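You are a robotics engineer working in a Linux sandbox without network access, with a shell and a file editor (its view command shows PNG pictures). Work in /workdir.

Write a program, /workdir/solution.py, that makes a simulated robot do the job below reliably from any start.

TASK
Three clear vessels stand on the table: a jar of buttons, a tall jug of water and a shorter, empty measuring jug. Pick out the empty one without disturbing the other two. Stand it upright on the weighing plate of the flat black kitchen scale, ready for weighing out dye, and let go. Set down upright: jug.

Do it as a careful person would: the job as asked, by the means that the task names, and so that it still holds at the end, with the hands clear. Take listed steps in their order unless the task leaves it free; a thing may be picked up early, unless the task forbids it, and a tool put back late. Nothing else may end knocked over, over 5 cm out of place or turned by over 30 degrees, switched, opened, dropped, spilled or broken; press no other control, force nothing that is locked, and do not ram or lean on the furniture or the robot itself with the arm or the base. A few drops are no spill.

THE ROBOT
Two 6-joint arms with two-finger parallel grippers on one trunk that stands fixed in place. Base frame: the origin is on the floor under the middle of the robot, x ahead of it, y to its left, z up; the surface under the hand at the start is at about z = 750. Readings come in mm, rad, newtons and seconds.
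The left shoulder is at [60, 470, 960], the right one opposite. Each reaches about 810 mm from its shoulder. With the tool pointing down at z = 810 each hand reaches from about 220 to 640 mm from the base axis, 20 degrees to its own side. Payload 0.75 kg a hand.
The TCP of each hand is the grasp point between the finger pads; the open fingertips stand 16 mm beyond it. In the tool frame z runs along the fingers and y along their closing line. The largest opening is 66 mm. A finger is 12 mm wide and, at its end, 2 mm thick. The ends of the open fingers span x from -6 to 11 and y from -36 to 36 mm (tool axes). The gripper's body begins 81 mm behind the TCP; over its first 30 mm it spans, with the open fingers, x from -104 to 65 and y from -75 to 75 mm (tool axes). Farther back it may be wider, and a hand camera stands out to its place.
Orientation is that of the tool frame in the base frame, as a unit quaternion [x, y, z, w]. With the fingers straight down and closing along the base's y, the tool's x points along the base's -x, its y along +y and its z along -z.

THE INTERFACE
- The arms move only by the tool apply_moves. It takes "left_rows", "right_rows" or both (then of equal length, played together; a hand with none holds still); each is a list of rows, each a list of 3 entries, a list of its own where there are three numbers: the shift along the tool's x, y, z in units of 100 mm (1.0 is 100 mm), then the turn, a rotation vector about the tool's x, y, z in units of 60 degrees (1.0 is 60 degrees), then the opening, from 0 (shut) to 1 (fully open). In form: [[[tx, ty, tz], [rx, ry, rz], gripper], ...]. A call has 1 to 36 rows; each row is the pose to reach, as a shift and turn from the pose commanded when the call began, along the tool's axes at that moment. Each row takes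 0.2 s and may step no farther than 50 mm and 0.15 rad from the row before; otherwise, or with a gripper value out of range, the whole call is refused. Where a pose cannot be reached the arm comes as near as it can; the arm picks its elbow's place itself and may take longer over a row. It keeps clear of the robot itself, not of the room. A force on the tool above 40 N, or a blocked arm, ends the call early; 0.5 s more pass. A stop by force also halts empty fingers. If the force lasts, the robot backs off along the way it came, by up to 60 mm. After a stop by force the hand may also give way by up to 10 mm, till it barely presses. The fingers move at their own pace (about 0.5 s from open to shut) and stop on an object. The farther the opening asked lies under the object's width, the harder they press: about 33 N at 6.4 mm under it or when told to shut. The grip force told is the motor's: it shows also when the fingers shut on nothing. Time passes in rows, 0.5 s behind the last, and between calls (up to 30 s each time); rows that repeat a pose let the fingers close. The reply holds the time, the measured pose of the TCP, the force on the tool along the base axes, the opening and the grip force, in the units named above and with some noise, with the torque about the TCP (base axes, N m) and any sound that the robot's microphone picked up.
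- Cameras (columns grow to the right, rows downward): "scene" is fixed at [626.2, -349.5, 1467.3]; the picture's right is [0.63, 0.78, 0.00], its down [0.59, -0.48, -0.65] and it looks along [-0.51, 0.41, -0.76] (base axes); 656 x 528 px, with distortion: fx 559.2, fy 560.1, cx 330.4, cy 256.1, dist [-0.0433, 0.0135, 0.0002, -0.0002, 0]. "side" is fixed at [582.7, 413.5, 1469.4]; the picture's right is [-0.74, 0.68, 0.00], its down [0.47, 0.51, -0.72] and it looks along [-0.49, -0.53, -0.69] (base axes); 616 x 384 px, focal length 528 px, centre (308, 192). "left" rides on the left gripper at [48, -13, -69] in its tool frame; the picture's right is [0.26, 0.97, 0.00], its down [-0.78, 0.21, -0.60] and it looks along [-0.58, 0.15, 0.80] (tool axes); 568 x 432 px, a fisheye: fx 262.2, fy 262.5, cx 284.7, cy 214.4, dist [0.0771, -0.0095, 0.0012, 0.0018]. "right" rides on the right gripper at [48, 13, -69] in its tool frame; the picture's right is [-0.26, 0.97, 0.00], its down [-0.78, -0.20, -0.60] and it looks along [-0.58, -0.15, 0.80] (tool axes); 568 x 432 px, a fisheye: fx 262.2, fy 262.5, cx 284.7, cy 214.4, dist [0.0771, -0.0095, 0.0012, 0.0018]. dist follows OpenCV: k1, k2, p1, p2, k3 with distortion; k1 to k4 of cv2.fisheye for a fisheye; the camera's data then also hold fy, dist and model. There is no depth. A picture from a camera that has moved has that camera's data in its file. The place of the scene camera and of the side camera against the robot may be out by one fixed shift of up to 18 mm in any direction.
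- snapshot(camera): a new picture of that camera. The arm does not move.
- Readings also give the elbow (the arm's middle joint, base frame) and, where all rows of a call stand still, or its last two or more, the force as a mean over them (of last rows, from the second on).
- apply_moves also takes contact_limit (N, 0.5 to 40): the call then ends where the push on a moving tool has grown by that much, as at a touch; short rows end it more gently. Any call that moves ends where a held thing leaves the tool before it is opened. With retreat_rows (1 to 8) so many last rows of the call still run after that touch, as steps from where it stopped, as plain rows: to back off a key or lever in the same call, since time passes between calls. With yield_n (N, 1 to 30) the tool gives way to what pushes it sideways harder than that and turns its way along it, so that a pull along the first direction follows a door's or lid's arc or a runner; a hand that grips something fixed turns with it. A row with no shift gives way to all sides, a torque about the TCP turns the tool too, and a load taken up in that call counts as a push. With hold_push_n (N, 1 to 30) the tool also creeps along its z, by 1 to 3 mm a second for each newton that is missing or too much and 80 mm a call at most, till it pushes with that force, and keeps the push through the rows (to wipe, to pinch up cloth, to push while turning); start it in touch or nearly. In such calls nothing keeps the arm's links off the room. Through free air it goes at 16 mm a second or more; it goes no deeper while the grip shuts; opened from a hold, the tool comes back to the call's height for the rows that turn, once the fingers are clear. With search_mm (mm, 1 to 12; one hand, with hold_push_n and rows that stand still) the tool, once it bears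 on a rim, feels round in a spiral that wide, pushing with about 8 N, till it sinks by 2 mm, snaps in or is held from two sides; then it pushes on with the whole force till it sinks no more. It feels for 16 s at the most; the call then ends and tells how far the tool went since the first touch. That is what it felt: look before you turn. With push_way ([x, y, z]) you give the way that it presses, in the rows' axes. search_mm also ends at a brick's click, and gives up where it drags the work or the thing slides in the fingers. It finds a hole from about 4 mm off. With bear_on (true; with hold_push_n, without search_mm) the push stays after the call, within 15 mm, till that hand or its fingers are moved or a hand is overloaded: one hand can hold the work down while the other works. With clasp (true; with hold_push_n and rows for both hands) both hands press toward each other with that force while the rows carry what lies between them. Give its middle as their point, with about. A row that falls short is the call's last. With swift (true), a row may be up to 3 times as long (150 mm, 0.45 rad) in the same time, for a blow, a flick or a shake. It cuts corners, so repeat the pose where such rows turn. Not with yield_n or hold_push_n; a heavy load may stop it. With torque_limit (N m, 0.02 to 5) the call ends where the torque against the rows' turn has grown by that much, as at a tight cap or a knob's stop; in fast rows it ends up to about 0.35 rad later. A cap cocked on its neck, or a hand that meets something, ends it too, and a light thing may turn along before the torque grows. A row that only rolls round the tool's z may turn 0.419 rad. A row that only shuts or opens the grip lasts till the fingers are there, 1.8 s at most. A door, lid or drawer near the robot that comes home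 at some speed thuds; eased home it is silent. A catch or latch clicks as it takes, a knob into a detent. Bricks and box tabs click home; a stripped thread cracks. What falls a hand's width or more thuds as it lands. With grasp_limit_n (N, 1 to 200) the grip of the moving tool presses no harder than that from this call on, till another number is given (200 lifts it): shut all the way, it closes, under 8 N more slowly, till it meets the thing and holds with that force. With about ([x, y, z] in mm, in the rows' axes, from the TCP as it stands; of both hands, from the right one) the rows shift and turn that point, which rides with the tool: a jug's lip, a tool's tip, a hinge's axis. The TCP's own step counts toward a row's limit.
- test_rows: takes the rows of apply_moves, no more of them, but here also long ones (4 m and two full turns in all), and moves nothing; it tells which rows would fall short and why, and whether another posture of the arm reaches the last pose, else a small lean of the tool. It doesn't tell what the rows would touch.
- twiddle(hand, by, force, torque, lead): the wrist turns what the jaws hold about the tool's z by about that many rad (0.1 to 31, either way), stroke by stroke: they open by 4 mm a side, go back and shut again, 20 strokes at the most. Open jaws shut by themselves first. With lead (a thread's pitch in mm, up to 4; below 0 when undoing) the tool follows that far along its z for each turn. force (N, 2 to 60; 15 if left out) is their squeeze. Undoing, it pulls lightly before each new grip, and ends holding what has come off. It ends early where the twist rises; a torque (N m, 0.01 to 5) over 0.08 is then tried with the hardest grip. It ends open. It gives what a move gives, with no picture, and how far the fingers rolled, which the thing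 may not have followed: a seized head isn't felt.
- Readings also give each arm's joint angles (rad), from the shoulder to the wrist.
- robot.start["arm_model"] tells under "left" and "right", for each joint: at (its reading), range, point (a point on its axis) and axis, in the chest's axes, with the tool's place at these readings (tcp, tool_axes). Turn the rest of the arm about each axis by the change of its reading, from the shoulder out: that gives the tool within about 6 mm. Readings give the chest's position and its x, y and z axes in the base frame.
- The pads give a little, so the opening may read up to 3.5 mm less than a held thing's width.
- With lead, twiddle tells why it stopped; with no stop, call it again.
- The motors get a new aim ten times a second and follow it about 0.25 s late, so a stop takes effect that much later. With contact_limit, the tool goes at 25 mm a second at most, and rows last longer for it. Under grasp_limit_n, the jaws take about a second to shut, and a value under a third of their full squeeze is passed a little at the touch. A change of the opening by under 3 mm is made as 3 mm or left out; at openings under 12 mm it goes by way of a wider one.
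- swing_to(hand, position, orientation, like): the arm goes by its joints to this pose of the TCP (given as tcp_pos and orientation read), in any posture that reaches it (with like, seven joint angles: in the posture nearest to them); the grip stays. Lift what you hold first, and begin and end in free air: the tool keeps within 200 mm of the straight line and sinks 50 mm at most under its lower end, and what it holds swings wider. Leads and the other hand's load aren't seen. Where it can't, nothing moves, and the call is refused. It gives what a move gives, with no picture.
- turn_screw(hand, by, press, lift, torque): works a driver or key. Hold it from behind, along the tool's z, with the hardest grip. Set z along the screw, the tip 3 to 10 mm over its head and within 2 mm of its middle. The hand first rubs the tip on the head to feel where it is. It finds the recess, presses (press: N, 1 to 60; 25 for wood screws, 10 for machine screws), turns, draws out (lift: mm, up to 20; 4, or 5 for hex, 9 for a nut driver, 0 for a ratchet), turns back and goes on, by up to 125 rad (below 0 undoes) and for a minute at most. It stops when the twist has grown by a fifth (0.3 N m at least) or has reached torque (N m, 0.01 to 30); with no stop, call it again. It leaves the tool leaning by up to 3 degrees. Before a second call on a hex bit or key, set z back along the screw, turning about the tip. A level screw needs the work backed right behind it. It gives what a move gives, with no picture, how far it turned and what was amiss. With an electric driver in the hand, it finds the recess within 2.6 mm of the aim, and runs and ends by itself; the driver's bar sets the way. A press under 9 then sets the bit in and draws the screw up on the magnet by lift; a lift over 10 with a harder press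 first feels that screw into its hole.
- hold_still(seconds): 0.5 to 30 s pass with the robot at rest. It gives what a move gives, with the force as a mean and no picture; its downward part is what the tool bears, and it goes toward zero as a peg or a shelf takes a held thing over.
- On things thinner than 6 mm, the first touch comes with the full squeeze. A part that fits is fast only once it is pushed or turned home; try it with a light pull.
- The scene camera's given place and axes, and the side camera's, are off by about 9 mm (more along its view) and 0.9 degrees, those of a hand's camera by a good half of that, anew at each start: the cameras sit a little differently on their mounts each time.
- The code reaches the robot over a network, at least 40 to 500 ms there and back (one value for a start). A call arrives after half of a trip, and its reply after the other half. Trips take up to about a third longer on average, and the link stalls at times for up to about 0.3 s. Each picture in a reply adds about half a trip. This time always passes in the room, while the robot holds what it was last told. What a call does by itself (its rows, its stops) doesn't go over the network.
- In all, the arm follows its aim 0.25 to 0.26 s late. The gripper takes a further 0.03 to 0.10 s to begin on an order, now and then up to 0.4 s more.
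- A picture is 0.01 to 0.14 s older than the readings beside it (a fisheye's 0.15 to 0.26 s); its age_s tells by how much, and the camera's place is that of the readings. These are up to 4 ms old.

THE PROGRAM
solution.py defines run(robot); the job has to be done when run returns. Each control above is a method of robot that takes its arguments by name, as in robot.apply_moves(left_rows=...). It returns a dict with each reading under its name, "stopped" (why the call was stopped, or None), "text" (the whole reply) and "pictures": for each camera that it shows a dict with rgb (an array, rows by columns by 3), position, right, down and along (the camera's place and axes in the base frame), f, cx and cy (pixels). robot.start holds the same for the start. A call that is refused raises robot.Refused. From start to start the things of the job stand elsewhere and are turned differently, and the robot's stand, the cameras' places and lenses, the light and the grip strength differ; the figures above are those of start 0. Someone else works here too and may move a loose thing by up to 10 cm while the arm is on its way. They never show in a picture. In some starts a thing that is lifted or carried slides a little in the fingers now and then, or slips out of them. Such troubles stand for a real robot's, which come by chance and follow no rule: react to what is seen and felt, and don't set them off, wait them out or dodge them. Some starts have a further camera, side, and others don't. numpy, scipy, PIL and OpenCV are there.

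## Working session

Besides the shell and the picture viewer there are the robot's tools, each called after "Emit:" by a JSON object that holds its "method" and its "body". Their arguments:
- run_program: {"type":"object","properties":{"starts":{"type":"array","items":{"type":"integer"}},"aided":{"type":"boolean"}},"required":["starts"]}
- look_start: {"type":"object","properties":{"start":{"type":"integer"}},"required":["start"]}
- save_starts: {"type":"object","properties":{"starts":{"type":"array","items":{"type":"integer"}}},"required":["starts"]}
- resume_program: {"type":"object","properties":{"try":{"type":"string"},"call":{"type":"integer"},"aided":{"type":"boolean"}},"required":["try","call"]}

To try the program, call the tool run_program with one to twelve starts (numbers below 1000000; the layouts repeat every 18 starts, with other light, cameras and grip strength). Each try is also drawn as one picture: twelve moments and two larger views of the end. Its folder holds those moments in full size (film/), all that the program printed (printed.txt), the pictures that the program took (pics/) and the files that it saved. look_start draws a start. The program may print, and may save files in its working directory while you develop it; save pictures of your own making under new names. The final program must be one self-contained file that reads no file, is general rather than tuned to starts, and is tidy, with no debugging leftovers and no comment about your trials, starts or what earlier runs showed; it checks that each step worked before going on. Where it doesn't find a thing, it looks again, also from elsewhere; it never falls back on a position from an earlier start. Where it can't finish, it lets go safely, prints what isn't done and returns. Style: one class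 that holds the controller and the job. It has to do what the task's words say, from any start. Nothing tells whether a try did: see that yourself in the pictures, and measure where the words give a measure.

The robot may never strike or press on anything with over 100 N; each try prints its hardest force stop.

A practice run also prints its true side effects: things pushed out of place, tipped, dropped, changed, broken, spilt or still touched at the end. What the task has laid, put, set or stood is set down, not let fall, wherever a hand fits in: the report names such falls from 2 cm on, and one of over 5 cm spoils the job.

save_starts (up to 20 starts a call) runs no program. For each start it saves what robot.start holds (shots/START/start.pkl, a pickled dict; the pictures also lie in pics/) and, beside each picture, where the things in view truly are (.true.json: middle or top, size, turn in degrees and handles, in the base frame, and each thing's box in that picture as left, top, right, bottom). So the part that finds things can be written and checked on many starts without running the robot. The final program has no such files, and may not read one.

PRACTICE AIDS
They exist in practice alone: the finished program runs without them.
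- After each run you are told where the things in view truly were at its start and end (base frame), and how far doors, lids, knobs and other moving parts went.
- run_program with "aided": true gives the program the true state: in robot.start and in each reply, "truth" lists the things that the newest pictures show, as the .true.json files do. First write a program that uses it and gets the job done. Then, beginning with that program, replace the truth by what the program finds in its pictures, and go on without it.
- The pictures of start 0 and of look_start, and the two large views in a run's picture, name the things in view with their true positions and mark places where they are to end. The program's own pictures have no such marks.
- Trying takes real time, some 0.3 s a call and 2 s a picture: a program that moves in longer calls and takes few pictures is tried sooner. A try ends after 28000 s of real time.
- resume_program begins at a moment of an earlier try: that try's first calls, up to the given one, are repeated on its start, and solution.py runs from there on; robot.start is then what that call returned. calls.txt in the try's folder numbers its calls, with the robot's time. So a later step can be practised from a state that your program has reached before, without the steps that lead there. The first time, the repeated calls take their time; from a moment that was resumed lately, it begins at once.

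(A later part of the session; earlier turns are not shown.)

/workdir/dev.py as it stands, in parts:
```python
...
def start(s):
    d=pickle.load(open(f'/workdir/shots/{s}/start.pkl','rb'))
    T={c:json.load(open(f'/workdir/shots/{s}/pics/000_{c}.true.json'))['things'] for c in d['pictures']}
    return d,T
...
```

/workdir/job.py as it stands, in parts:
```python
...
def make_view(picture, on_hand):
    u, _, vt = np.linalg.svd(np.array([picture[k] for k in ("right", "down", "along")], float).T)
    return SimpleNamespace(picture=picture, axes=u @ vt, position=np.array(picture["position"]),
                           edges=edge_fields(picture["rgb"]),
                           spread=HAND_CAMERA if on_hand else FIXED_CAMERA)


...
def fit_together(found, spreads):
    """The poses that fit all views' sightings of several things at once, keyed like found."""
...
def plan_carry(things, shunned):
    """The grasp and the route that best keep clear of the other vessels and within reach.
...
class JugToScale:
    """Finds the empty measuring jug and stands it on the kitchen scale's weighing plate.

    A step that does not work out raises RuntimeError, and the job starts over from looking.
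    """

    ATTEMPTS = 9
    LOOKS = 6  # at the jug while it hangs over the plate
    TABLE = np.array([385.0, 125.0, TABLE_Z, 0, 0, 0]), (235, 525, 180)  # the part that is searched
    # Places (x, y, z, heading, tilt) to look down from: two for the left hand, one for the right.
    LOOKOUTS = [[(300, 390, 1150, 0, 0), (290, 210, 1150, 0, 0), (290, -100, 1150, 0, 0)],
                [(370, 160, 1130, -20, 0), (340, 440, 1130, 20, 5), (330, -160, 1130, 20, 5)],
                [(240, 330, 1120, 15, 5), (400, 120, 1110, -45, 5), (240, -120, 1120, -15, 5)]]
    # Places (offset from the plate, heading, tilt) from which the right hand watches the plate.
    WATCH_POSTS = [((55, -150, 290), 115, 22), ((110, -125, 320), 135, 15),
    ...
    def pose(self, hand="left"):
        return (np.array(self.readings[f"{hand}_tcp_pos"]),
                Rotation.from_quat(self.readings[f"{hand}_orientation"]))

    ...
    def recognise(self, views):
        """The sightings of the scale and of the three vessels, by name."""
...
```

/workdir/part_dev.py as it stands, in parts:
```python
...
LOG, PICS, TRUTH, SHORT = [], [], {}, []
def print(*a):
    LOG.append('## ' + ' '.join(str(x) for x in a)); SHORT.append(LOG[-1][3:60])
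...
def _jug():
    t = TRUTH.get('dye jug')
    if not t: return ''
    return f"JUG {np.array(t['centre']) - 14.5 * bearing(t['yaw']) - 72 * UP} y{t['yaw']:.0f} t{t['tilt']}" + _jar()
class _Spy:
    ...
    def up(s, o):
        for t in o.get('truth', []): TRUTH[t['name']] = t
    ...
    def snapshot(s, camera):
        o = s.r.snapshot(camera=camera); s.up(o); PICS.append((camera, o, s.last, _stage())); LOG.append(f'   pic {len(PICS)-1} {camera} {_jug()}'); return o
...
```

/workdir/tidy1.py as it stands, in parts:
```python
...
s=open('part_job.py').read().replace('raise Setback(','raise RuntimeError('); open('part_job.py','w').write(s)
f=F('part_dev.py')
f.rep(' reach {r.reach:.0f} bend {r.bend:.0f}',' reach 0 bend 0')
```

View /workdir/lean126.png

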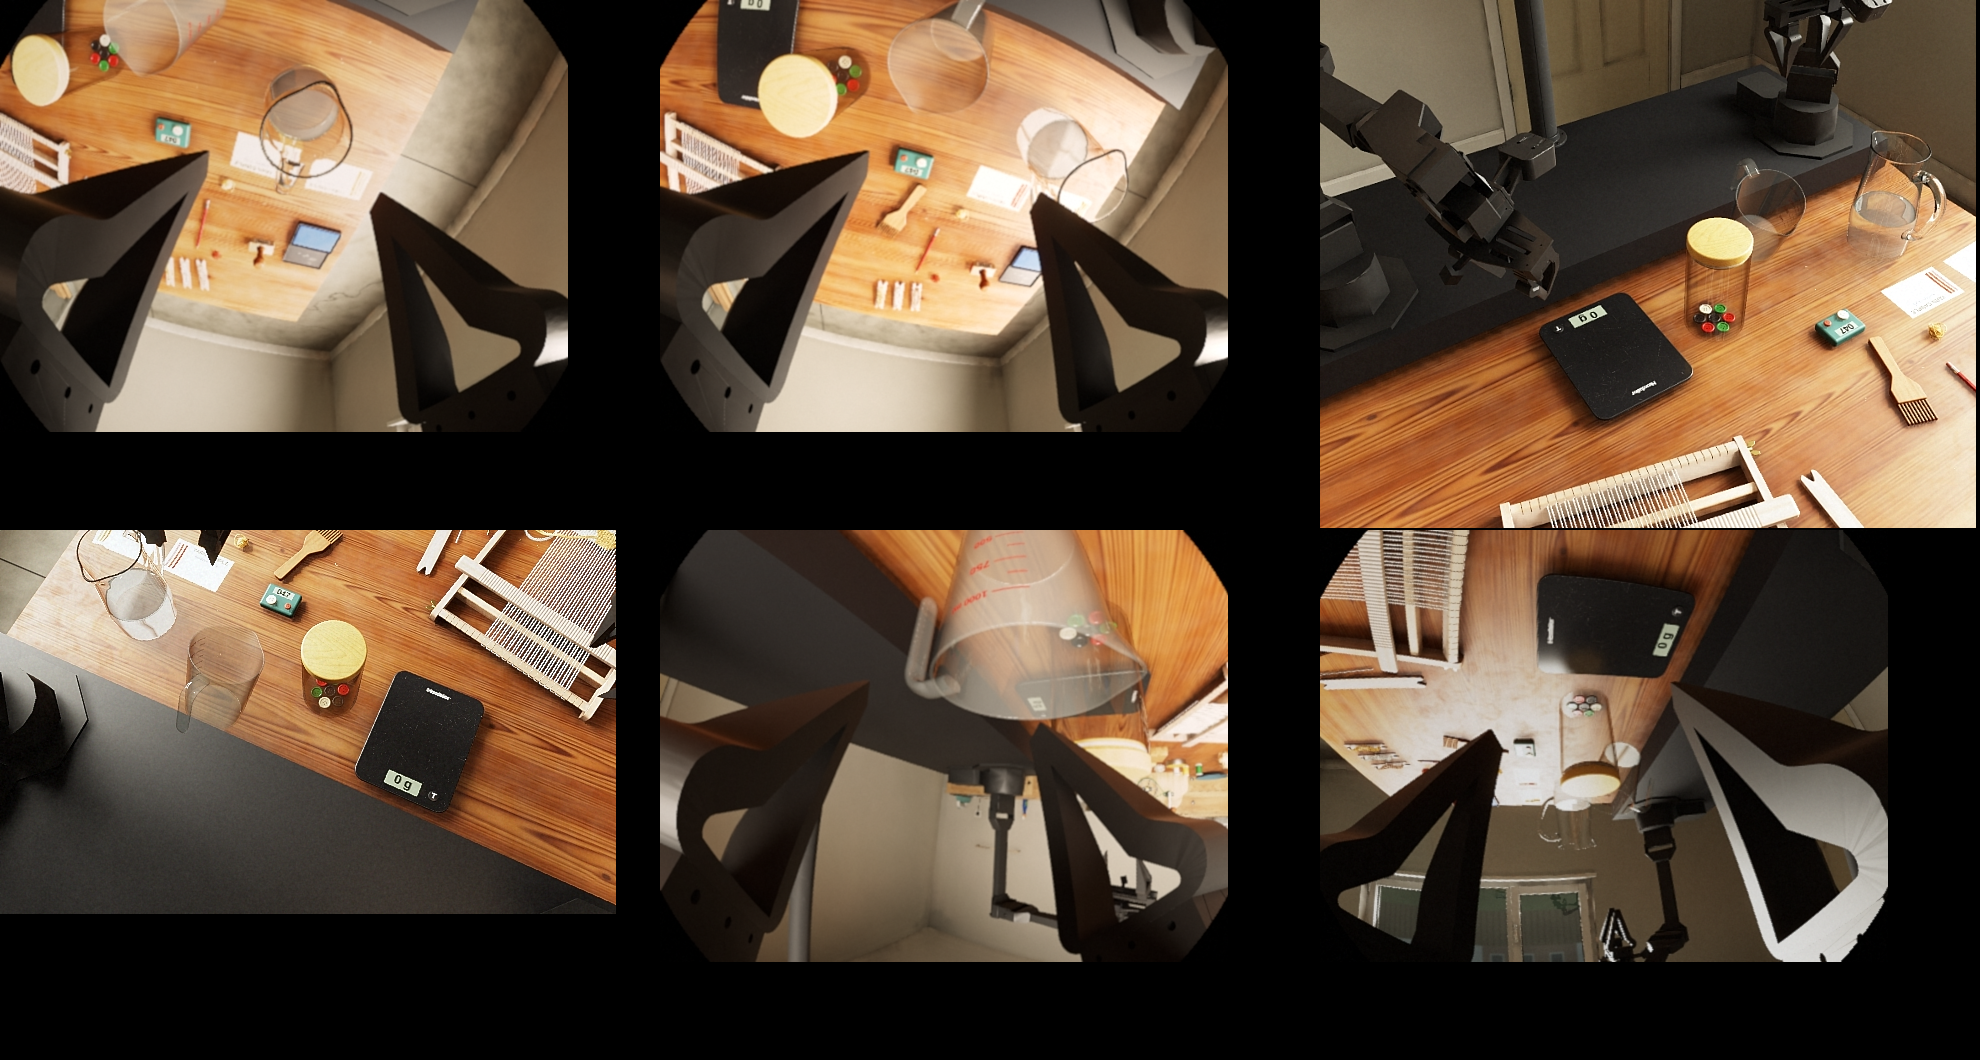

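```bash
cd /workdir && cp solution.py solution_v24.py && cp part_job.py part_job_v24.py && cp part_vision.py part_vision_v24.py && cat part_dev.py && cat build.sh && cat runs/018_start126/pics/032_left.json && ls
```

```text
# ======== development logging only ========
import pickle, builtins, sys, time as _time
np.set_printoptions(suppress=True, linewidth=220, precision=1)
LOG, PICS, TRUTH, SHORT = [], [], {}, []
def print(*a):
    LOG.append('## ' + ' '.join(str(x) for x in a)); SHORT.append(LOG[-1][3:60])
def _stage():
    f = sys._getframe(2); names = []
    while f:
        if f.f_code.co_name not in ('run', 'move_jug', '_w', 'view', 'move', '<listcomp>') and isinstance(f.f_locals.get('self'), JugToScale): names.append(f.f_code.co_name)
        f = f.f_back
    return '.'.join(names[::-1])
_J0 = []
def _jar():
    t = TRUTH.get('button jar')
    if not t: return ''
    c = np.array(t['centre'])
    if not _J0: _J0.append(c)
    return f" JAR{c - _J0[0]}t{t['tilt']}" if np.abs(c - _J0[0]).max() > 0.5 else ''
def _jug():
    t = TRUTH.get('dye jug')
    if not t: return ''
    return f"JUG {np.array(t['centre']) - 14.5 * bearing(t['yaw']) - 72 * UP} y{t['yaw']:.0f} t{t['tilt']}" + _jar()
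class _Spy:
    def __init__(s, r): s.r = r; s.start = r.start; s.last = r.start; s.up(r.start)
    def up(s, o):
        for t in o.get('truth', []): TRUTH[t['name']] = t
    def __getattr__(s, n): return getattr(s.r, n)
    def snapshot(s, camera):
        o = s.r.snapshot(camera=camera); s.up(o); PICS.append((camera, o, s.last, _stage())); LOG.append(f'   pic {len(PICS)-1} {camera} {_jug()}'); return o
    def apply_moves(s, **k):
        h = 'left' if 'left_rows' in k else 'right'; rows = k[h + '_rows']
        p0 = np.array(s.last[h + '_tcp_pos']); R0 = Rotation.from_quat(s.last[h + '_orientation'])
        want = p0 + R0.apply(np.array(rows[-1][0]) * 100); Rw = R0 * Rotation.from_rotvec(np.array(rows[-1][1]) * np.pi / 3)
        o = s.r.apply_moves(**k); s.up(o); s.last = o
        extra = [l for l in o['text'].split('\n') if not l.startswith(('left_', 'right_', 'time', 'chest', 'left joints', 'right joints'))]
        er = (Rotation.from_quat(o[h + '_orientation']) * Rw.inv()).as_rotvec(degrees=True)
        LOG.append(f"{o['time']:.1f} {h[0]} {_stage()} n{len(rows)} {want.round()} e{np.array(o[h+'_tcp_pos'])-want} r{er} F{np.round(o[h+'_wrist_force'])} w{o[h+'_width']} g{o[h+'_grasp_force']} q{np.round(o[h+'_joint angles'],1)[[1,3,4,5,6]]} {_jug()} {o['stopped'] or ' '.join(extra)}")
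        return o
def _watch(name, show, owner=None):
    f = getattr(owner, name) if owner else globals()[name]
    def _w(*a, **k):
        t = _time.process_time(); r = f(*a, **k); LOG.append(f'   {name} [{_time.process_time()-t:.1f}s] {show(r, a)}'); return r
    setattr(owner, name, _w) if owner else globals().__setitem__(name, _w)
_watch('find', lambda r, a: a[1] + ' ' + ' | '.join(f'v{[id(v) for v in a[0]].index(id(s.view))} {s.score:.2f} {s.pose[[0,1,5]].round()}' for s in r))
_watch('fit_together', lambda r, a: ' '.join(f'{k} {v}' for k, v in r.items()))
_watch('plan_carry', lambda r, a: r and f'tilt {r.tilt} h {r.headings.round()} gap {r.gap:.0f} reach 0 bend 0 lift {r.feet[0,2]-750} rad {apart(r.feet[len(r.feet)//2], a[0]["jar"]):.0f} cost {r.cost:.0f}')
_watch('jug_under_hand', lambda r, a: r, JugToScale)
_watch('held_jug_and_plate', lambda r, a: r and f'off {(r[0]-r[1])[:3]} tip {r[0][3:5]}', JugToScale)
def run(robot):
    try: JugToScale(_Spy(robot)).run()
    finally:
        LOG.append('TRUE ' + _jug() + ' pan ' + str(TRUTH.get('kitchen scale pan', {}).get('top')))
        pickle.dump(PICS, open('log.pkl', 'wb')); open('log.txt', 'w').write('\n'.join(LOG) + '\n'); builtins.print(' / '.join(SHORT))
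#!/bin/sh
cat part_vision.py part_job.py > job.py
if [ "$1" = final ]; then cp job.py solution.py; else cat job.py part_dev.py > solution.py; fi
{"position": [247.5, 381.4, 1226.8], "right": [-0.2523, 0.9674, -0.0217], "down": [0.7612, 0.2123, 0.6128], "along": [0.5974, 0.138, -0.79], "f": 262.2, "cx": 284.7, "cy": 214.4, "fy": 262.5, "dist": [0.0771, -0.0095, 0.0012, 0.0018], "model": "fisheye", "age_s": 0.208}aided_experiment.py
build.sh
clr.py
cmp017.png
crop.py
dev.py
ed.py
job.py
lean126.png
lg.sh
mont.py
o1.pkl
o1.txt
o2.pkl
o2.txt
part_dev.py
part_job.py
part_job_v1.py
part_job_v2.py
part_job_v24.py
part_job_v3.py
part_vision.py
part_vision_old.py
part_vision_v1.py
part_vision_v2.py
part_vision_v24.py
part_vision_v3.py
pick.py
pics
rep.py
runs
sheet.py
shots
slide.py
solution.py
solution_v24.py
start0
summ.py
t1.py
t10.py
t11.py
t12.py
t13.py
t14.py
t15.py
t16.py
t17.py
t18.py
t19.py
t2.py
t20.py
t21.py
t22.py
t23.py
t24.py
t25.py
t26.py
t27.py
t28.py
t3.py
t30.py
t31.py
t32.py
t33.py
t34.py
t35.py
t36.py
t37.py
t38.py
t4.py
t5.py
t6.py
t7.py
t8.py
t9.py
tidy1.py
tidy2.py
tidy3.py
tidy4.py
tidy5.py
tidy6.py
tidy7.py
v
```

```bash
cd /workdir && cat > off126.py <<'E'
import json, sys, numpy as np
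from PIL import Image
import solution_v24 as S
np.set_printoptions(suppress=True, precision=1, linewidth=200)
def load(run, name):
    p=f'runs/{run}/pics/{name}'
    d=json.load(open(p+'.json')); d['rgb']=np.array(Image.open(p+'.png').convert('RGB'))
    return S.make_view(d, name.endswith(('left','right')))
if __name__=='__main__':
  for names in (['005_left','007_left','010_right','011_scene','012_side'],['032_left','034_left','035_right','036_scene','037_side']):
    views=[load('018_start126',n) for n in names]
    J=S.JugToScale.__new__(S.JugToScale)
    f=J.recognise(views)
    for k,g in f.items(): print(k,[(views.index(s.view) if 0 else [id(v) for v in views].index(id(s.view)), round(s.score,2), s.pose.round()) for s in g])
    T=S.fit_together(f,{}); print(T)
    p=S.plan_carry(T,[]); print(p and (p.tilt,p.headings,p.feet,p.gap))
E
python off126.py
```

```text
scale [(4, np.float64(0.92), array([ 323., -149.,  750.,    0.,    0.,   -0.])), (2, np.float64(0.92), array([ 328., -152.,  750.,    0.,    0.,    1.])), (3, np.float64(0.9), array([ 330., -148.,  750.,    0.,    0.,    0.])), (1, np.float64(0.49), array([ 337., -126.,  750.,   -0.,    0.,   -3.]))]
jug [(1, np.float64(0.81), array([ 298.,  170.,  750.,    0.,    0., -181.])), (4, np.float64(0.62), array([ 294.,  161.,  750.,    0.,   -0., -177.])), (0, np.float64(0.58), array([ 288.,  178.,  750.,    0.,    0., -174.])), (2, np.float64(0.5), array([ 293.,  161.,  750.,   -0.,    0., -171.])), (3, np.float64(0.49), array([270., 187., 750.,  -0.,  -0., 185.]))]
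jar [(1, np.float64(0.93), array([338.,  39., 750.,   0.,   0.,  -1.])), (4, np.float64(0.93), array([363.,  46., 750.,  -0.,   0.,   0.])), (0, np.float64(0.84), array([312.,  34., 750.,   0.,  -0.,   1.])), (2, np.float64(0.78), array([360.,  62., 750.,  -0.,   0.,   5.])), (3, np.float64(0.68), array([329.,  42., 750.,  -0.,  -0.,   3.]))]
pitcher [(0, np.float64(0.72), array([347., 425., 750.,   0.,  -0.,  -4.])), (1, np.float64(0.67), array([357., 443., 750.,  -0.,   0.,  -4.])), (4, np.float64(0.65), array([350., 446., 750.,  -0.,   0.,  -5.]))]
{'scale': array([ 324.5, -140.1,  748.3,   -0. ,    0.1,   -0.2]), 'jug': array([ 299.9,  173.2,  750.8,    0.2,   -0.1, -178. ]), 'jar': array([345.2,  42.5, 752. ,  -0. ,  -0. ,  10.4]), 'pitcher': array([342.9, 423.4, 748.9,  -0.2,   0.1,  -1. ])}
(np.float64(40.0), array([-135. , -113. ,  -91. ,  -69. ,  -65.3,  -70.4,  -76. ,  -81.9,  -88.5]), array([[ 299.9,  173.2,  835. ],
       [ 364.1,  226.4,  835. ],
       [ 438.3,  198.3,  835. ],
       [ 489.3,  140.2,  835. ],
       [ 507.1,   68.6,  835. ],
       [ 499.1,   -1.2,  835. ],
       [ 466.2,  -62.1,  835. ],
       [ 410.7, -103.5,  835. ],
       [ 342.5, -140.2,  811.3]]), np.float64(27.94391561973263))
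scale [(4, np.float64(0.94), array([ 323., -146.,  750.,    0.,   -0.,   -0.])), (3, np.float64(0.91), array([ 331., -147.,  750.,    0.,    0.,    0.])), (2, np.float64(0.88), array([ 318., -148.,  750.,   -0.,   -0.,    0.])), (1, np.float64(0.48), array([ 334., -127.,  750.,   -0.,    0.,   -3.]))]
jug [(0, np.float64(0.61), array([342., 402., 750.,   0.,  -0.,  -4.]))]
jar [(0, np.float64(0.94), array([328.,  46., 750.,   0.,   0.,   0.])), (4, np.float64(0.93), array([362.,  46., 750.,  -0.,   0.,   1.])), (1, np.float64(0.93), array([340.,  40., 750.,   0.,   0.,  -2.])), (3, np.float64(0.71), array([329.,  43., 750.,  -0.,  -0.,   3.]))]
pitcher [(3, np.float64(0.69), array([314., 439., 750.,   0.,  -0., -12.]))]
{'scale': array([ 323.2, -143.6,  749.4,   -0.1,    0. ,   -0.4]), 'jug': array([339.5, 427.8, 749.8,   0.1,  -0. ,   0.3]), 'jar': array([342.5,  38.4, 751. ,  -0. ,   0. ,   6.4]), 'pitcher': array([347. , 416.1, 750. ,   0. ,   0. ,   3.1])}
None
```

```bash
cd /workdir && cat > solution.py <<'E'
def run(robot):
    for cam in ("side", "scene"):
        o = robot.snapshot(camera=cam)
        for t in o.get("truth", []):
            if t["name"] in ("dye jug",): print(cam, t)
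    print(robot.start["left_tcp_pos"], robot.start["left_width"], robot.start["text"][-400:])
E
```

```text
(no output)
```

Emit:
{"method": "resume_program", "body": {"try": "018_start126", "call": 20, "aided": true}}

```text
start 126: the program ran to its end; ended at 55 s after 2 calls; force stops 0; side effects: dye jug is still touched; picture: runs/019_start126/film.png
truly, at the start (base frame, mm): dye jug middle [281.0, 172.0, 822.0], turned -177.0 degrees; kitchen scale pan top [338.0, -140.0, 768.0], turned -90.0 degrees; lid middle [340.0, 40.0, 917.0], turned -90.0 degrees; kitchen scale middle [320.0, -140.0, 759.0], turned -90.0 degrees; button jar middle [340.0, 40.0, 832.0], turned -90.0 degrees; kitchen scale tare button middle [234.0, -195.0, 769.0], slid to -0.0 (shut 0.0, open 2.0); button middle [328.0, 19.0, 757.0], turned -160.0 degrees; button middle [352.0, 19.0, 757.0], turned -110.0 degrees; button middle [328.0, 61.0, 757.0], turned 100.0 degrees; button middle [352.0, 61.0, 757.0], turned 50.0 degrees; button middle [316.0, 40.0, 757.0], turned 150.0 degrees; button middle [340.0, 40.0, 757.0], turned 0.0 degrees; button middle [364.0, 40.0, 757.0], turned -60.0 degrees; row counter reset key middle [459.0, 180.0, 771.0], slid to -0.0 (shut 0.0, open 2.0); row counter count key middle [459.0, 214.0, 771.0], slid to -0.0 (shut 0.0, open 2.0); row counter middle [470.0, 200.0, 759.0], turned -90.0 degrees
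truly, at the end (base frame, mm): dye jug middle [237.0, 209.0, 842.0], turned 172.0 degrees; kitchen scale pan top [338.0, -140.0, 768.0], turned -90.0 degrees; lid middle [340.0, 40.0, 917.0], turned -90.0 degrees; button jar middle [340.0, 40.0, 832.0], turned -90.0 degrees; button middle [328.0, 61.0, 757.0], turned 100.0 degrees; button middle [352.0, 61.0, 757.0], turned 50.0 degrees; button middle [316.0, 40.0, 757.0], turned 150.0 degrees; water jug middle [364.0, 420.0, 855.0], turned 0.0 degrees; button middle [340.0, 40.0, 757.0], turned 0.0 degrees; row counter count key middle [459.0, 214.0, 771.0], slid to -0.0 (shut 0.0, open 2.0); row counter reset key middle [459.0, 180.0, 771.0], slid to -0.0 (shut 0.0, open 2.0); button middle [364.0, 40.0, 757.0], turned -60.0 degrees; button middle [328.0, 19.0, 757.0], turned -160.0 degrees; button middle [352.0, 19.0, 757.0], turned -110.0 degrees; row counter middle [470.0, 200.0, 759.0], turned -90.0 degrees; warp beam middle [533.0, -238.0, 764.0], turned to -0.0 degrees (shut 0.0, open -14.0)
truly, parts that move: kitchen scale tare button slides from 0 (shut) to 2 (open) mm: -0 at the start, -0 to -0 on the way, -0 at the end; row counter reset key slides from 0 (shut) to 2 (open) mm: -0 at the start, -0 to -0 on the way, -0 at the end; row counter count key slides from 0 (shut) to 2 (open) mm: -0 at the start, -0 to -0 on the way, -0 at the end; warp beam turns from 0 (shut) to -14 (open) degrees: -0 at the start, -0 to -0 on the way, -0 at the end; warp beam wing nut turns from 0 (shut) to 180 (open) degrees: 0 at the start, 0 to 0 on the way, 0 at the end
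side {'name': 'dye jug', 'centre': [237.0, 209.0, 842.0], 'size': [173.0, 120.0, 145.0], 'yaw': 172.0, 'tilt': 24, 'foot_top_z': [738.0, 945.0], 'handles': [[167.0, 218.0, 881.0]]}
scene {'name': 'dye jug', 'centre': [237.0, 209.0, 842.0], 'size': [173.0, 120.0, 145.0], 'yaw': 172.0, 'tilt': 24, 'foot_top_z': [738.0, 945.0], 'handles': [[167.0, 218.0, 881.0]]}
[248.8, 203.6, 949.4] 0.0  66.0
right_grasp_force: 0.1
right_joint angles: [0.293, 0.082, 0.0, 1.531, 0.382, 1.581, -1.717]
right_elbow: [140.0, -446.0, 1254.1]
left joints allow a turn about the tool's z of: [0.873, -5.061]
chest position: [0.1, -0.1, 960.0]
chest axes: [[1.0, 0.0, 0.0], [0.0, 1.0, 0.0], [0.0, 0.0, 1.0]]
stopped in row 7 (left hand): the held thing left the tool; the commanded pose is now the measured one
```

```bash
cd /workdir && cat > part_drop.py <<'E'

# ======== practice harness: let the jug slide out at random moments of the carry ========
import random as _random
_DROPS = [3]
_apply = _Spy.apply_moves
_armed = [None]
def _dropping(s, **k):
    f = sys._getframe(1); names = []
    while f: names.append(f.f_code.co_name); f = f.f_back
    if 'pinch' in names: _armed[0] = _random.randint(1, 8) if _DROPS[0] else None
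    if _armed[0] == 0 and 'left_rows' in k:
        k['grasp_limit_n'] = 200; _armed[0] = None
    elif 'carry' in names and _armed[0]:
        _armed[0] -= 1
        if _armed[0] == 0:
            rows = k['left_rows']; cut = _random.randint(max(len(rows) // 2, 1), len(rows))
            rows = rows[:cut] + [[r[0], r[1], 0.12] for r in rows[cut:] + [rows[-1]] * 2] + [rows[-1]] * 3
            k['left_rows'] = rows; _DROPS[0] -= 1
            o = _apply(s, **k)
            s.r.hold_still(seconds=2)
            for c in ('scene', 'right'): s.up(s.r.snapshot(camera=c))
            print(f"DROP at {np.round(o['left_tcp_pos'])}"); SHORT[-1] = f"DROP at {np.round(o['left_tcp_pos'])} {_jug()}"; LOG.append(SHORT[-1])
            _armed[0] = None
            return o
    return _apply(s, **k)
_Spy.apply_moves = _dropping
E
cat > build.sh <<'E'
#!/bin/sh
cat part_vision.py part_job.py > job.py
if [ "$1" = final ]; then cp job.py solution.py; elif [ "$1" = drop ]; then cat job.py part_dev.py part_drop.py > solution.py; else cat job.py part_dev.py > solution.py; fi
E
grep -l "slipped" runs/*/log.txt; grep -h -B4 -A3 "held thing left" runs/*/log.txt | cut -c1-260 | head -60
```

```text
runs/008_start21/log.txt
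runs/011_start75/log.txt
runs/015_start57/log.txt
   pic 8 left JUG [253.5 157.8 750. ] y21 t0
   jug_under_hand [0.5s] [258.3 154.7 749.5   0.1  -0.   23.4]
53.2 l pinch n14 [281. 101. 874.] e[ 1.2 -0.2  0.9] r[-0.3 -0.3  0.1] F[-1. -2.  5.] w66.1 g0.0 q[ 0.5  1.8 -1.   1.2  2.1] JUG [253.5 157.8 750. ] y21 t0 
55.2 l pinch.set_grip n3 [282. 100. 875.] e[ 0.1  0.4 -0.9] r[0.2 0.1 0.1] F[-2.  3.  6.] w9.1 g32.3 q[ 0.5  1.8 -1.   1.2  2.1] JUG [254.6 149.6 753. ] y22 t3 
58.3 l carry.reach n7 [281. 101. 960.] e[  0.3   1.9 -14.8] r[ 2.   0.4 -0.3] F[ 0.  5. -0.] w0.0 g24.8 q[ 0.3  1.8 -0.9  1.3  1.9] JUG [285.2 102.5 750. ] y-18 t0 stopped in row 7 (left hand): the held thing left the tool; the commanded pose is now the measur
59.7 l carry.reach n2 [281. 101. 960.] e[  0.4   0.8 -12.2] r[ 1.6  0.4 -0.4] F[ 0. -0. -9.] w0.0 g25.4 q[ 0.3  1.8 -0.9  1.3  1.9] JUG [285.2 102.5 750. ] y-18 t0 
## Setback: the jug slipped out of the fingers.
62.5 l withdraw.set_grip n3 [281. 101. 948.] e[0.1 0.3 1.1] r[-0.1 -0.1  0. ] F[-2.  6. -1.] w66.1 g0.1 q[ 0.3  1.8 -0.9  1.3  1.9] JUG [285.2 102.5 750. ] y-18 t0 
--
44.8 l pinch n14 [289. 106. 875.] e[1.6 1.4 0.7] r[-0.3 -0.1  0. ] F[-0. -4.  5.] w65.7 g0.1 q[ 0.5  1.7 -0.9  1.3  2.1] JUG [253.5 157.8 750. ] y21 t0 
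46.6 l pinch.set_grip n3 [291. 107. 876.] e[ 0.1  0.6 -1.2] r[0.1 0.2 0. ] F[-1.  3.  5.] w10.7 g22.5 q[ 0.5  1.7 -0.9  1.3  2.1] JUG [255.6 150.6 753. ] y22 t3 
48.8 l carry.reach n7 [289. 106. 960.] e[  1.    0.8 -20.2] r[2.5 0.7 0.1] F[ -0.   1. -11.] w10.5 g21.4 q[ 0.4  1.7 -0.9  1.4  2. ] JUG [255.6 152.6 821. ] y22 t5 
50.1 l carry.reach n3 [289. 106. 960.] e[-1.6 -0.1  1.8] r[-0.3  0.   0. ] F[  3. -10.  -8.] w10.5 g21.2 q[ 0.4  1.7 -0.9  1.4  2. ] JUG [253.6 148.6 840. ] y22 t2 
52.6 l carry.reach n5 [340.  87. 960.] e[-1.2 -1.4  3.2] r[-0.3  0.1  0.2] F[-2.  7. -1.] w0.0 g17.3 q[ 0.3  1.8 -1.   1.1  1.7] JUG [331.6  93.8 751. ] y-7 t1 stopped in row 5 (left hand): the held thing left the tool; the commanded pose is now the measured o
## Setback: the jug slipped out of the fingers.
54.8 l withdraw.set_grip n3 [339.  86. 963.] e[-0.5  0.1 -0.5] r[0.  0.1 0. ] F[-2.  3. -1.] w65.5 g0.0 q[ 0.3  1.8 -1.   1.1  1.7] JUG [331.6  93.8 751. ] y-7 t1 
56.8 l withdraw.reach n6 [ 338.   86. 1023.] e[ -0.2   0.2 -14.7] r[1.6 0.2 0. ] F[ 1. -2. -9.] w65.5 g0.1 q[ 0.2  1.7 -0.9  1.2  1.6] JUG [331.6  93.8 751. ] y-7 t1 
--
   pic 8 left JUG [253.5 157.8 750. ] y21 t0
   jug_under_hand [0.4s] [250.2 155.3 750.1  -0.   -0.1  24.2]
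42.3 l pinch n14 [284. 108. 875.] e[2.6 2.6 2.3] r[-0.3 -0.2  0.4] F[-0. -4.  6.] w65.8 g0.1 q[ 0.5  1.8 -0.9  1.3  2.1] JUG [253.5 157.8 750. ] y21 t0 
44.0 l pinch.set_grip n3 [286. 111. 877.] e[ 0.3  0.2 -0.5] r[ 0.1 -0.2 -0.1] F[-1. -2.  6.] w10.6 g24.1 q[ 0.5  1.8 -0.9  1.3  2.1] JUG [251.  152.6 751. ] y26 t1 
46.7 l carry.reach n7 [284. 108. 960.] e[ -0.2   1.9 -19. ] r[ 2.4  0.6 -0.2] F[-0.  0.  0.] w0.0 g17.4 q[ 0.4  1.7 -0.9  1.4  2. ] JUG [263.1 126.  750. ] y16 t0 stopped in row 7 (left hand): the held thing left the tool; the commanded pose is now the measure
48.1 l carry.reach n3 [284. 108. 960.] e[  0.1   0.9 -11.4] r[ 1.7  0.5 -0.1] F[ 1. -5. -8.] w0.0 g17.1 q[ 0.4  1.7 -0.9  1.4  2. ] JUG [263.1 126.  750. ] y16 t0 
## Setback: the jug slipped out of the fingers.
50.6 l withdraw.set_grip n3 [284. 109. 949.] e[ 0.2 -0.1  0.4] r[-0.1 -0.  -0. ] F[-1.  2.  0.] w65.6 g0.1 q[ 0.4  1.7 -0.9  1.4  2. ] JUG [263.1 126.  750. ] y16 t0 
```

```bash
cd /workdir && for f in runs/0{08,09,10,11,15,16}_start*/log.txt; do n=$(echo $f | sed 's/.*start\([0-9]*\).*/\1/'); echo "L$((n%18)) $(echo $f | cut -d/ -f2) slip=$(grep -c 'held thing left' $f) $(grep -m1 plan_carry $f | cut -c1-40 | sed 's/.*tilt/tilt/') $(grep -m1 plan_carry $f | grep -o 'lift [0-9.]*') $(grep -m1 'pinch.set_grip' $f | grep -o ' w[0-9.]* g[0-9.]*') last:$(grep 'carry' $f | grep -v plan_ | tail -1 | grep -o ' w[0-9.]* ')"; done 2>/dev/null | sort -V
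python - <<'E'
import sys; sys.path.insert(0,'.')
from off126 import *
import glob
for run in ('018_start135','012_start106'):
    names=sorted(set(f.split('/')[-1][:-4] for f in glob.glob(f'runs/{run}/pics/*.png')))
    names=[n for n in names if not n.startswith('000')]
    k=max(i for i,n in enumerate(names[:5]) if n.endswith(('scene','side')))
    views=[load(run,n) for n in names[:k+1]]
    J=S.JugToScale.__new__(S.JugToScale); T=S.fit_together(J.recognise(views),{}); p=S.plan_carry(T,[])
    print(run,p.tilt,p.headings[0],p.feet[0])
E
sed -n 14,30p runs/012_start106/calls.txt
```

```text
L0 011_start36 slip=0 tilt 35.0 h [-20. - lift 70.0  w4.5 g32.9 last: w4.2 
L1 008_start19 slip=0 tilt 50.0 h [-80. - lift 85.0  w10.0 g24.5 last: w9.6 
L1 011_start37 slip=0 tilt 50.0 h [-80. - lift 85.0  w10.6 g33.2 last: w9.4 
L1 011_start55 slip=0 tilt 50.0 h [-80. - lift 85.0  w9.9 g32.7 last: w9.7 
L2 008_start20 slip=0 tilt 40.0 h [-110.  lift 85.0  w8.4 g24.5 last: w2.4 
L2 009_start20 slip=0    last:
L2 015_start110 slip=0 tilt 40.0 h [-110.  lift 85.0  w3.1 g32.5 last: w2.7 
L2 015_start200 slip=0 tilt 40.0 h [-110.  lift 85.0  w7.7 g30.5 last: w2.6 
L2 016_start110 slip=0 tilt 40.0 h [-110.  lift 85.0  w3.6 g33.1 last: w3.4 
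L3 008_start21 slip=1 tilt 50.0 h [ 10. - lift 85.0  w9.1 g32.3 last: w8.4 
L3 010_start39 slip=0 tilt 50.0 h [ 20.   lift 85.0  w10.5 g27.4 last: w9.0 
L3 011_start57 slip=0 tilt 50.0 h [ 20.   lift 85.0  w10.6 g24.4 last: w10.4 
L3 011_start75 slip=1 tilt 50.0 h [ 20.   lift 85.0  w10.7 g22.5 last: w3.4 
L3 015_start57 slip=1 tilt 50.0 h [ 20.   lift 85.0  w10.6 g24.1 last: w6.3 
L3 015_start201 slip=0 tilt 50.0 h [ 20.   lift 85.0  w9.5 g32.8 last: w9.5 
L4 011_start40 slip=0 tilt 30.0 h [ 30.   lift 70.0  w3.7 g21.4 last: w2.7 
L4 015_start202 slip=0 tilt 30.0 h [ 30.   lift 70.0  w5.3 g21.0 last: w5.3 
L5 008_start23 slip=0 tilt 40.0 h [  0. - lift 85.0  w7.6 g32.5 last: w4.8 
L5 015_start203 slip=0 tilt 35.0 h [  0. - lift 70.0  w4.6 g24.7 last: w3.3 
L6 008_start24 slip=0 tilt 45.0 h [-10. - lift 85.0  w8.8 g23.5 last: w8.8 
L6 015_start204 slip=0 tilt 45.0 h [-10. - lift 85.0  w6.3 g28.6 last: w3.6 
L7 008_start25 slip=0 tilt 20.0 h [ -10.  lift 55.0  w4.0 g28.4 last: w3.7 
L7 015_start205 slip=0 tilt 25.0 h [-10. - lift 70.0  w2.6 g31.1 last: w2.6 
L8 010_start26 slip=0 tilt 45.0 h [-80. - lift 85.0  w5.5 g32.6 last: w5.2 
L8 016_start206 slip=0 tilt 50.0 h [-75. - lift 85.0  w10.3 g32.3 last: w10.3 
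L9 010_start27 slip=0 tilt 40.0 h [-95. - lift 85.0  w8.0 g33.2 last: w8.0 
L9 016_start207 slip=0 tilt 40.0 h [-95. - lift 85.0  w8.5 g33.1 last: w8.3 
L10 010_start28 slip=0 tilt 40.0 h [-90. - lift 85.0  w8.0 g21.7 last: w3.4 
L10 016_start208 slip=0 tilt 40.0 h [-90. - lift 85.0  w7.9 g29.5 last: w3.7 
L11 010_start29 slip=0 tilt 20.0 h [ -50.  lift 55.0  w2.7 g33.1 last: w2.6 
L11 011_start47 slip=0 tilt 20.0 h [ -50.  lift 55.0  w2.6 g26.8 last: w2.6 
L11 016_start209 slip=0 tilt 25.0 h [-45. - lift 55.0  w3.4 g24.4 last: w3.4 
L12 010_start30 slip=0 tilt 20.0 h [ -15.  lift 55.0  w3.4 g20.3 last: w3.4 
L12 016_start102 slip=0 tilt 20.0 h [ -15.  lift 55.0  w4.1 g33.5 last: w3.9 
L12 016_start210 slip=0 tilt 20.0 h [ -15.  lift 55.0  w4.2 g25.3 last: w4.2 
L13 010_start31 slip=0 tilt 40.0 h [-25. - lift 85.0  w8.6 g32.9 last: w4.6 
L13 016_start211 slip=0 tilt 40.0 h [-25. - lift 85.0  w7.8 g29.6 last: w7.2 
L14 010_start32 slip=0 tilt 40.0 h [-60. - lift 85.0  w7.8 g29.2 last: w3.1 
L15 011_start51 slip=0 tilt 50.0 h [-60. - lift 85.0  w8.8 g22.2 last: w8.8 
L16 010_start34 slip=0 tilt 50.0 h [-85. - lift 85.0  w9.8 g32.5 last: w9.8 
L17 010_start35 slip=0 tilt 40.0 h [-30. - lift 85.0  w8.1 g25.2 last: w5.9 
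018_start135 40.0 -100.0 [290.  197.5 835. ]
012_start106 50.0 -85.0 [254.1 254.2 835. ]
14 36.6 s snapshot
15 38.3 s apply_moves
16 38.5 s snapshot
17 39.3 s snapshot
18 44.1 s apply_moves
19 45.8 s apply_moves
20 48.3 s apply_moves
21 50.0 s apply_moves
22 51.8 s apply_moves
23 53.5 s apply_moves
24 57.8 s apply_moves
25 58.0 s snapshot
26 60.7 s apply_moves
27 60.9 s snapshot
28 61.3 s snapshot
29 61.6 s snapshot
30 62.0 s snapshot
```

```bash
cd /workdir && cat > part_drop.py <<'E'

# ======== practice harness: let the jug slide out at random moments of the carry ========
import random as _random, os as _os
_rng = _random.Random(_os.urandom(8))
_DROPS = [3]
_apply = _Spy.apply_moves
_armed = [None]
def _dropping(s, **k):
    f = sys._getframe(1); names = []
    while f: names.append(f.f_code.co_name); f = f.f_back
    if 'pinch' in names: _armed[0] = _rng.choice([2, 2, 2, 3, 3, 4, 5, 6, 7]) if _DROPS[0] else None
    if 'carry' in names and _armed[0]:
        _armed[0] -= 1
        if _armed[0] == 0:
            _DROPS[0] -= 1
            k['left_rows'] = k['left_rows'] + [k['left_rows'][-1]] * 6
            o = _apply(s, grasp_limit_n=1, **k); how = 'weak'
            if o['left_width'] > 0.8:
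                o = _apply(s, left_rows=[[[0, 0, 0], [0, 0, 0], 0.25]] * 4); how = 'open'
            o = _apply(s, left_rows=[[[0, 0, 0], [0, 0, 0], 0]] * 8, grasp_limit_n=200)
            for c in ('scene', 'right'): s.up(s.r.snapshot(camera=c))
            SHORT.append(f"DROP {how} at {np.round(o['left_tcp_pos'])} {_jug()}"); LOG.append(SHORT[-1])
            _armed[0] = None
            return o
    return _apply(s, **k)
_Spy.apply_moves = _dropping
E
./build.sh drop && sed -i 's/ATTEMPTS = 9/ATTEMPTS = 6/' solution.py && python -c "import solution"
```

```text
(no output)
```

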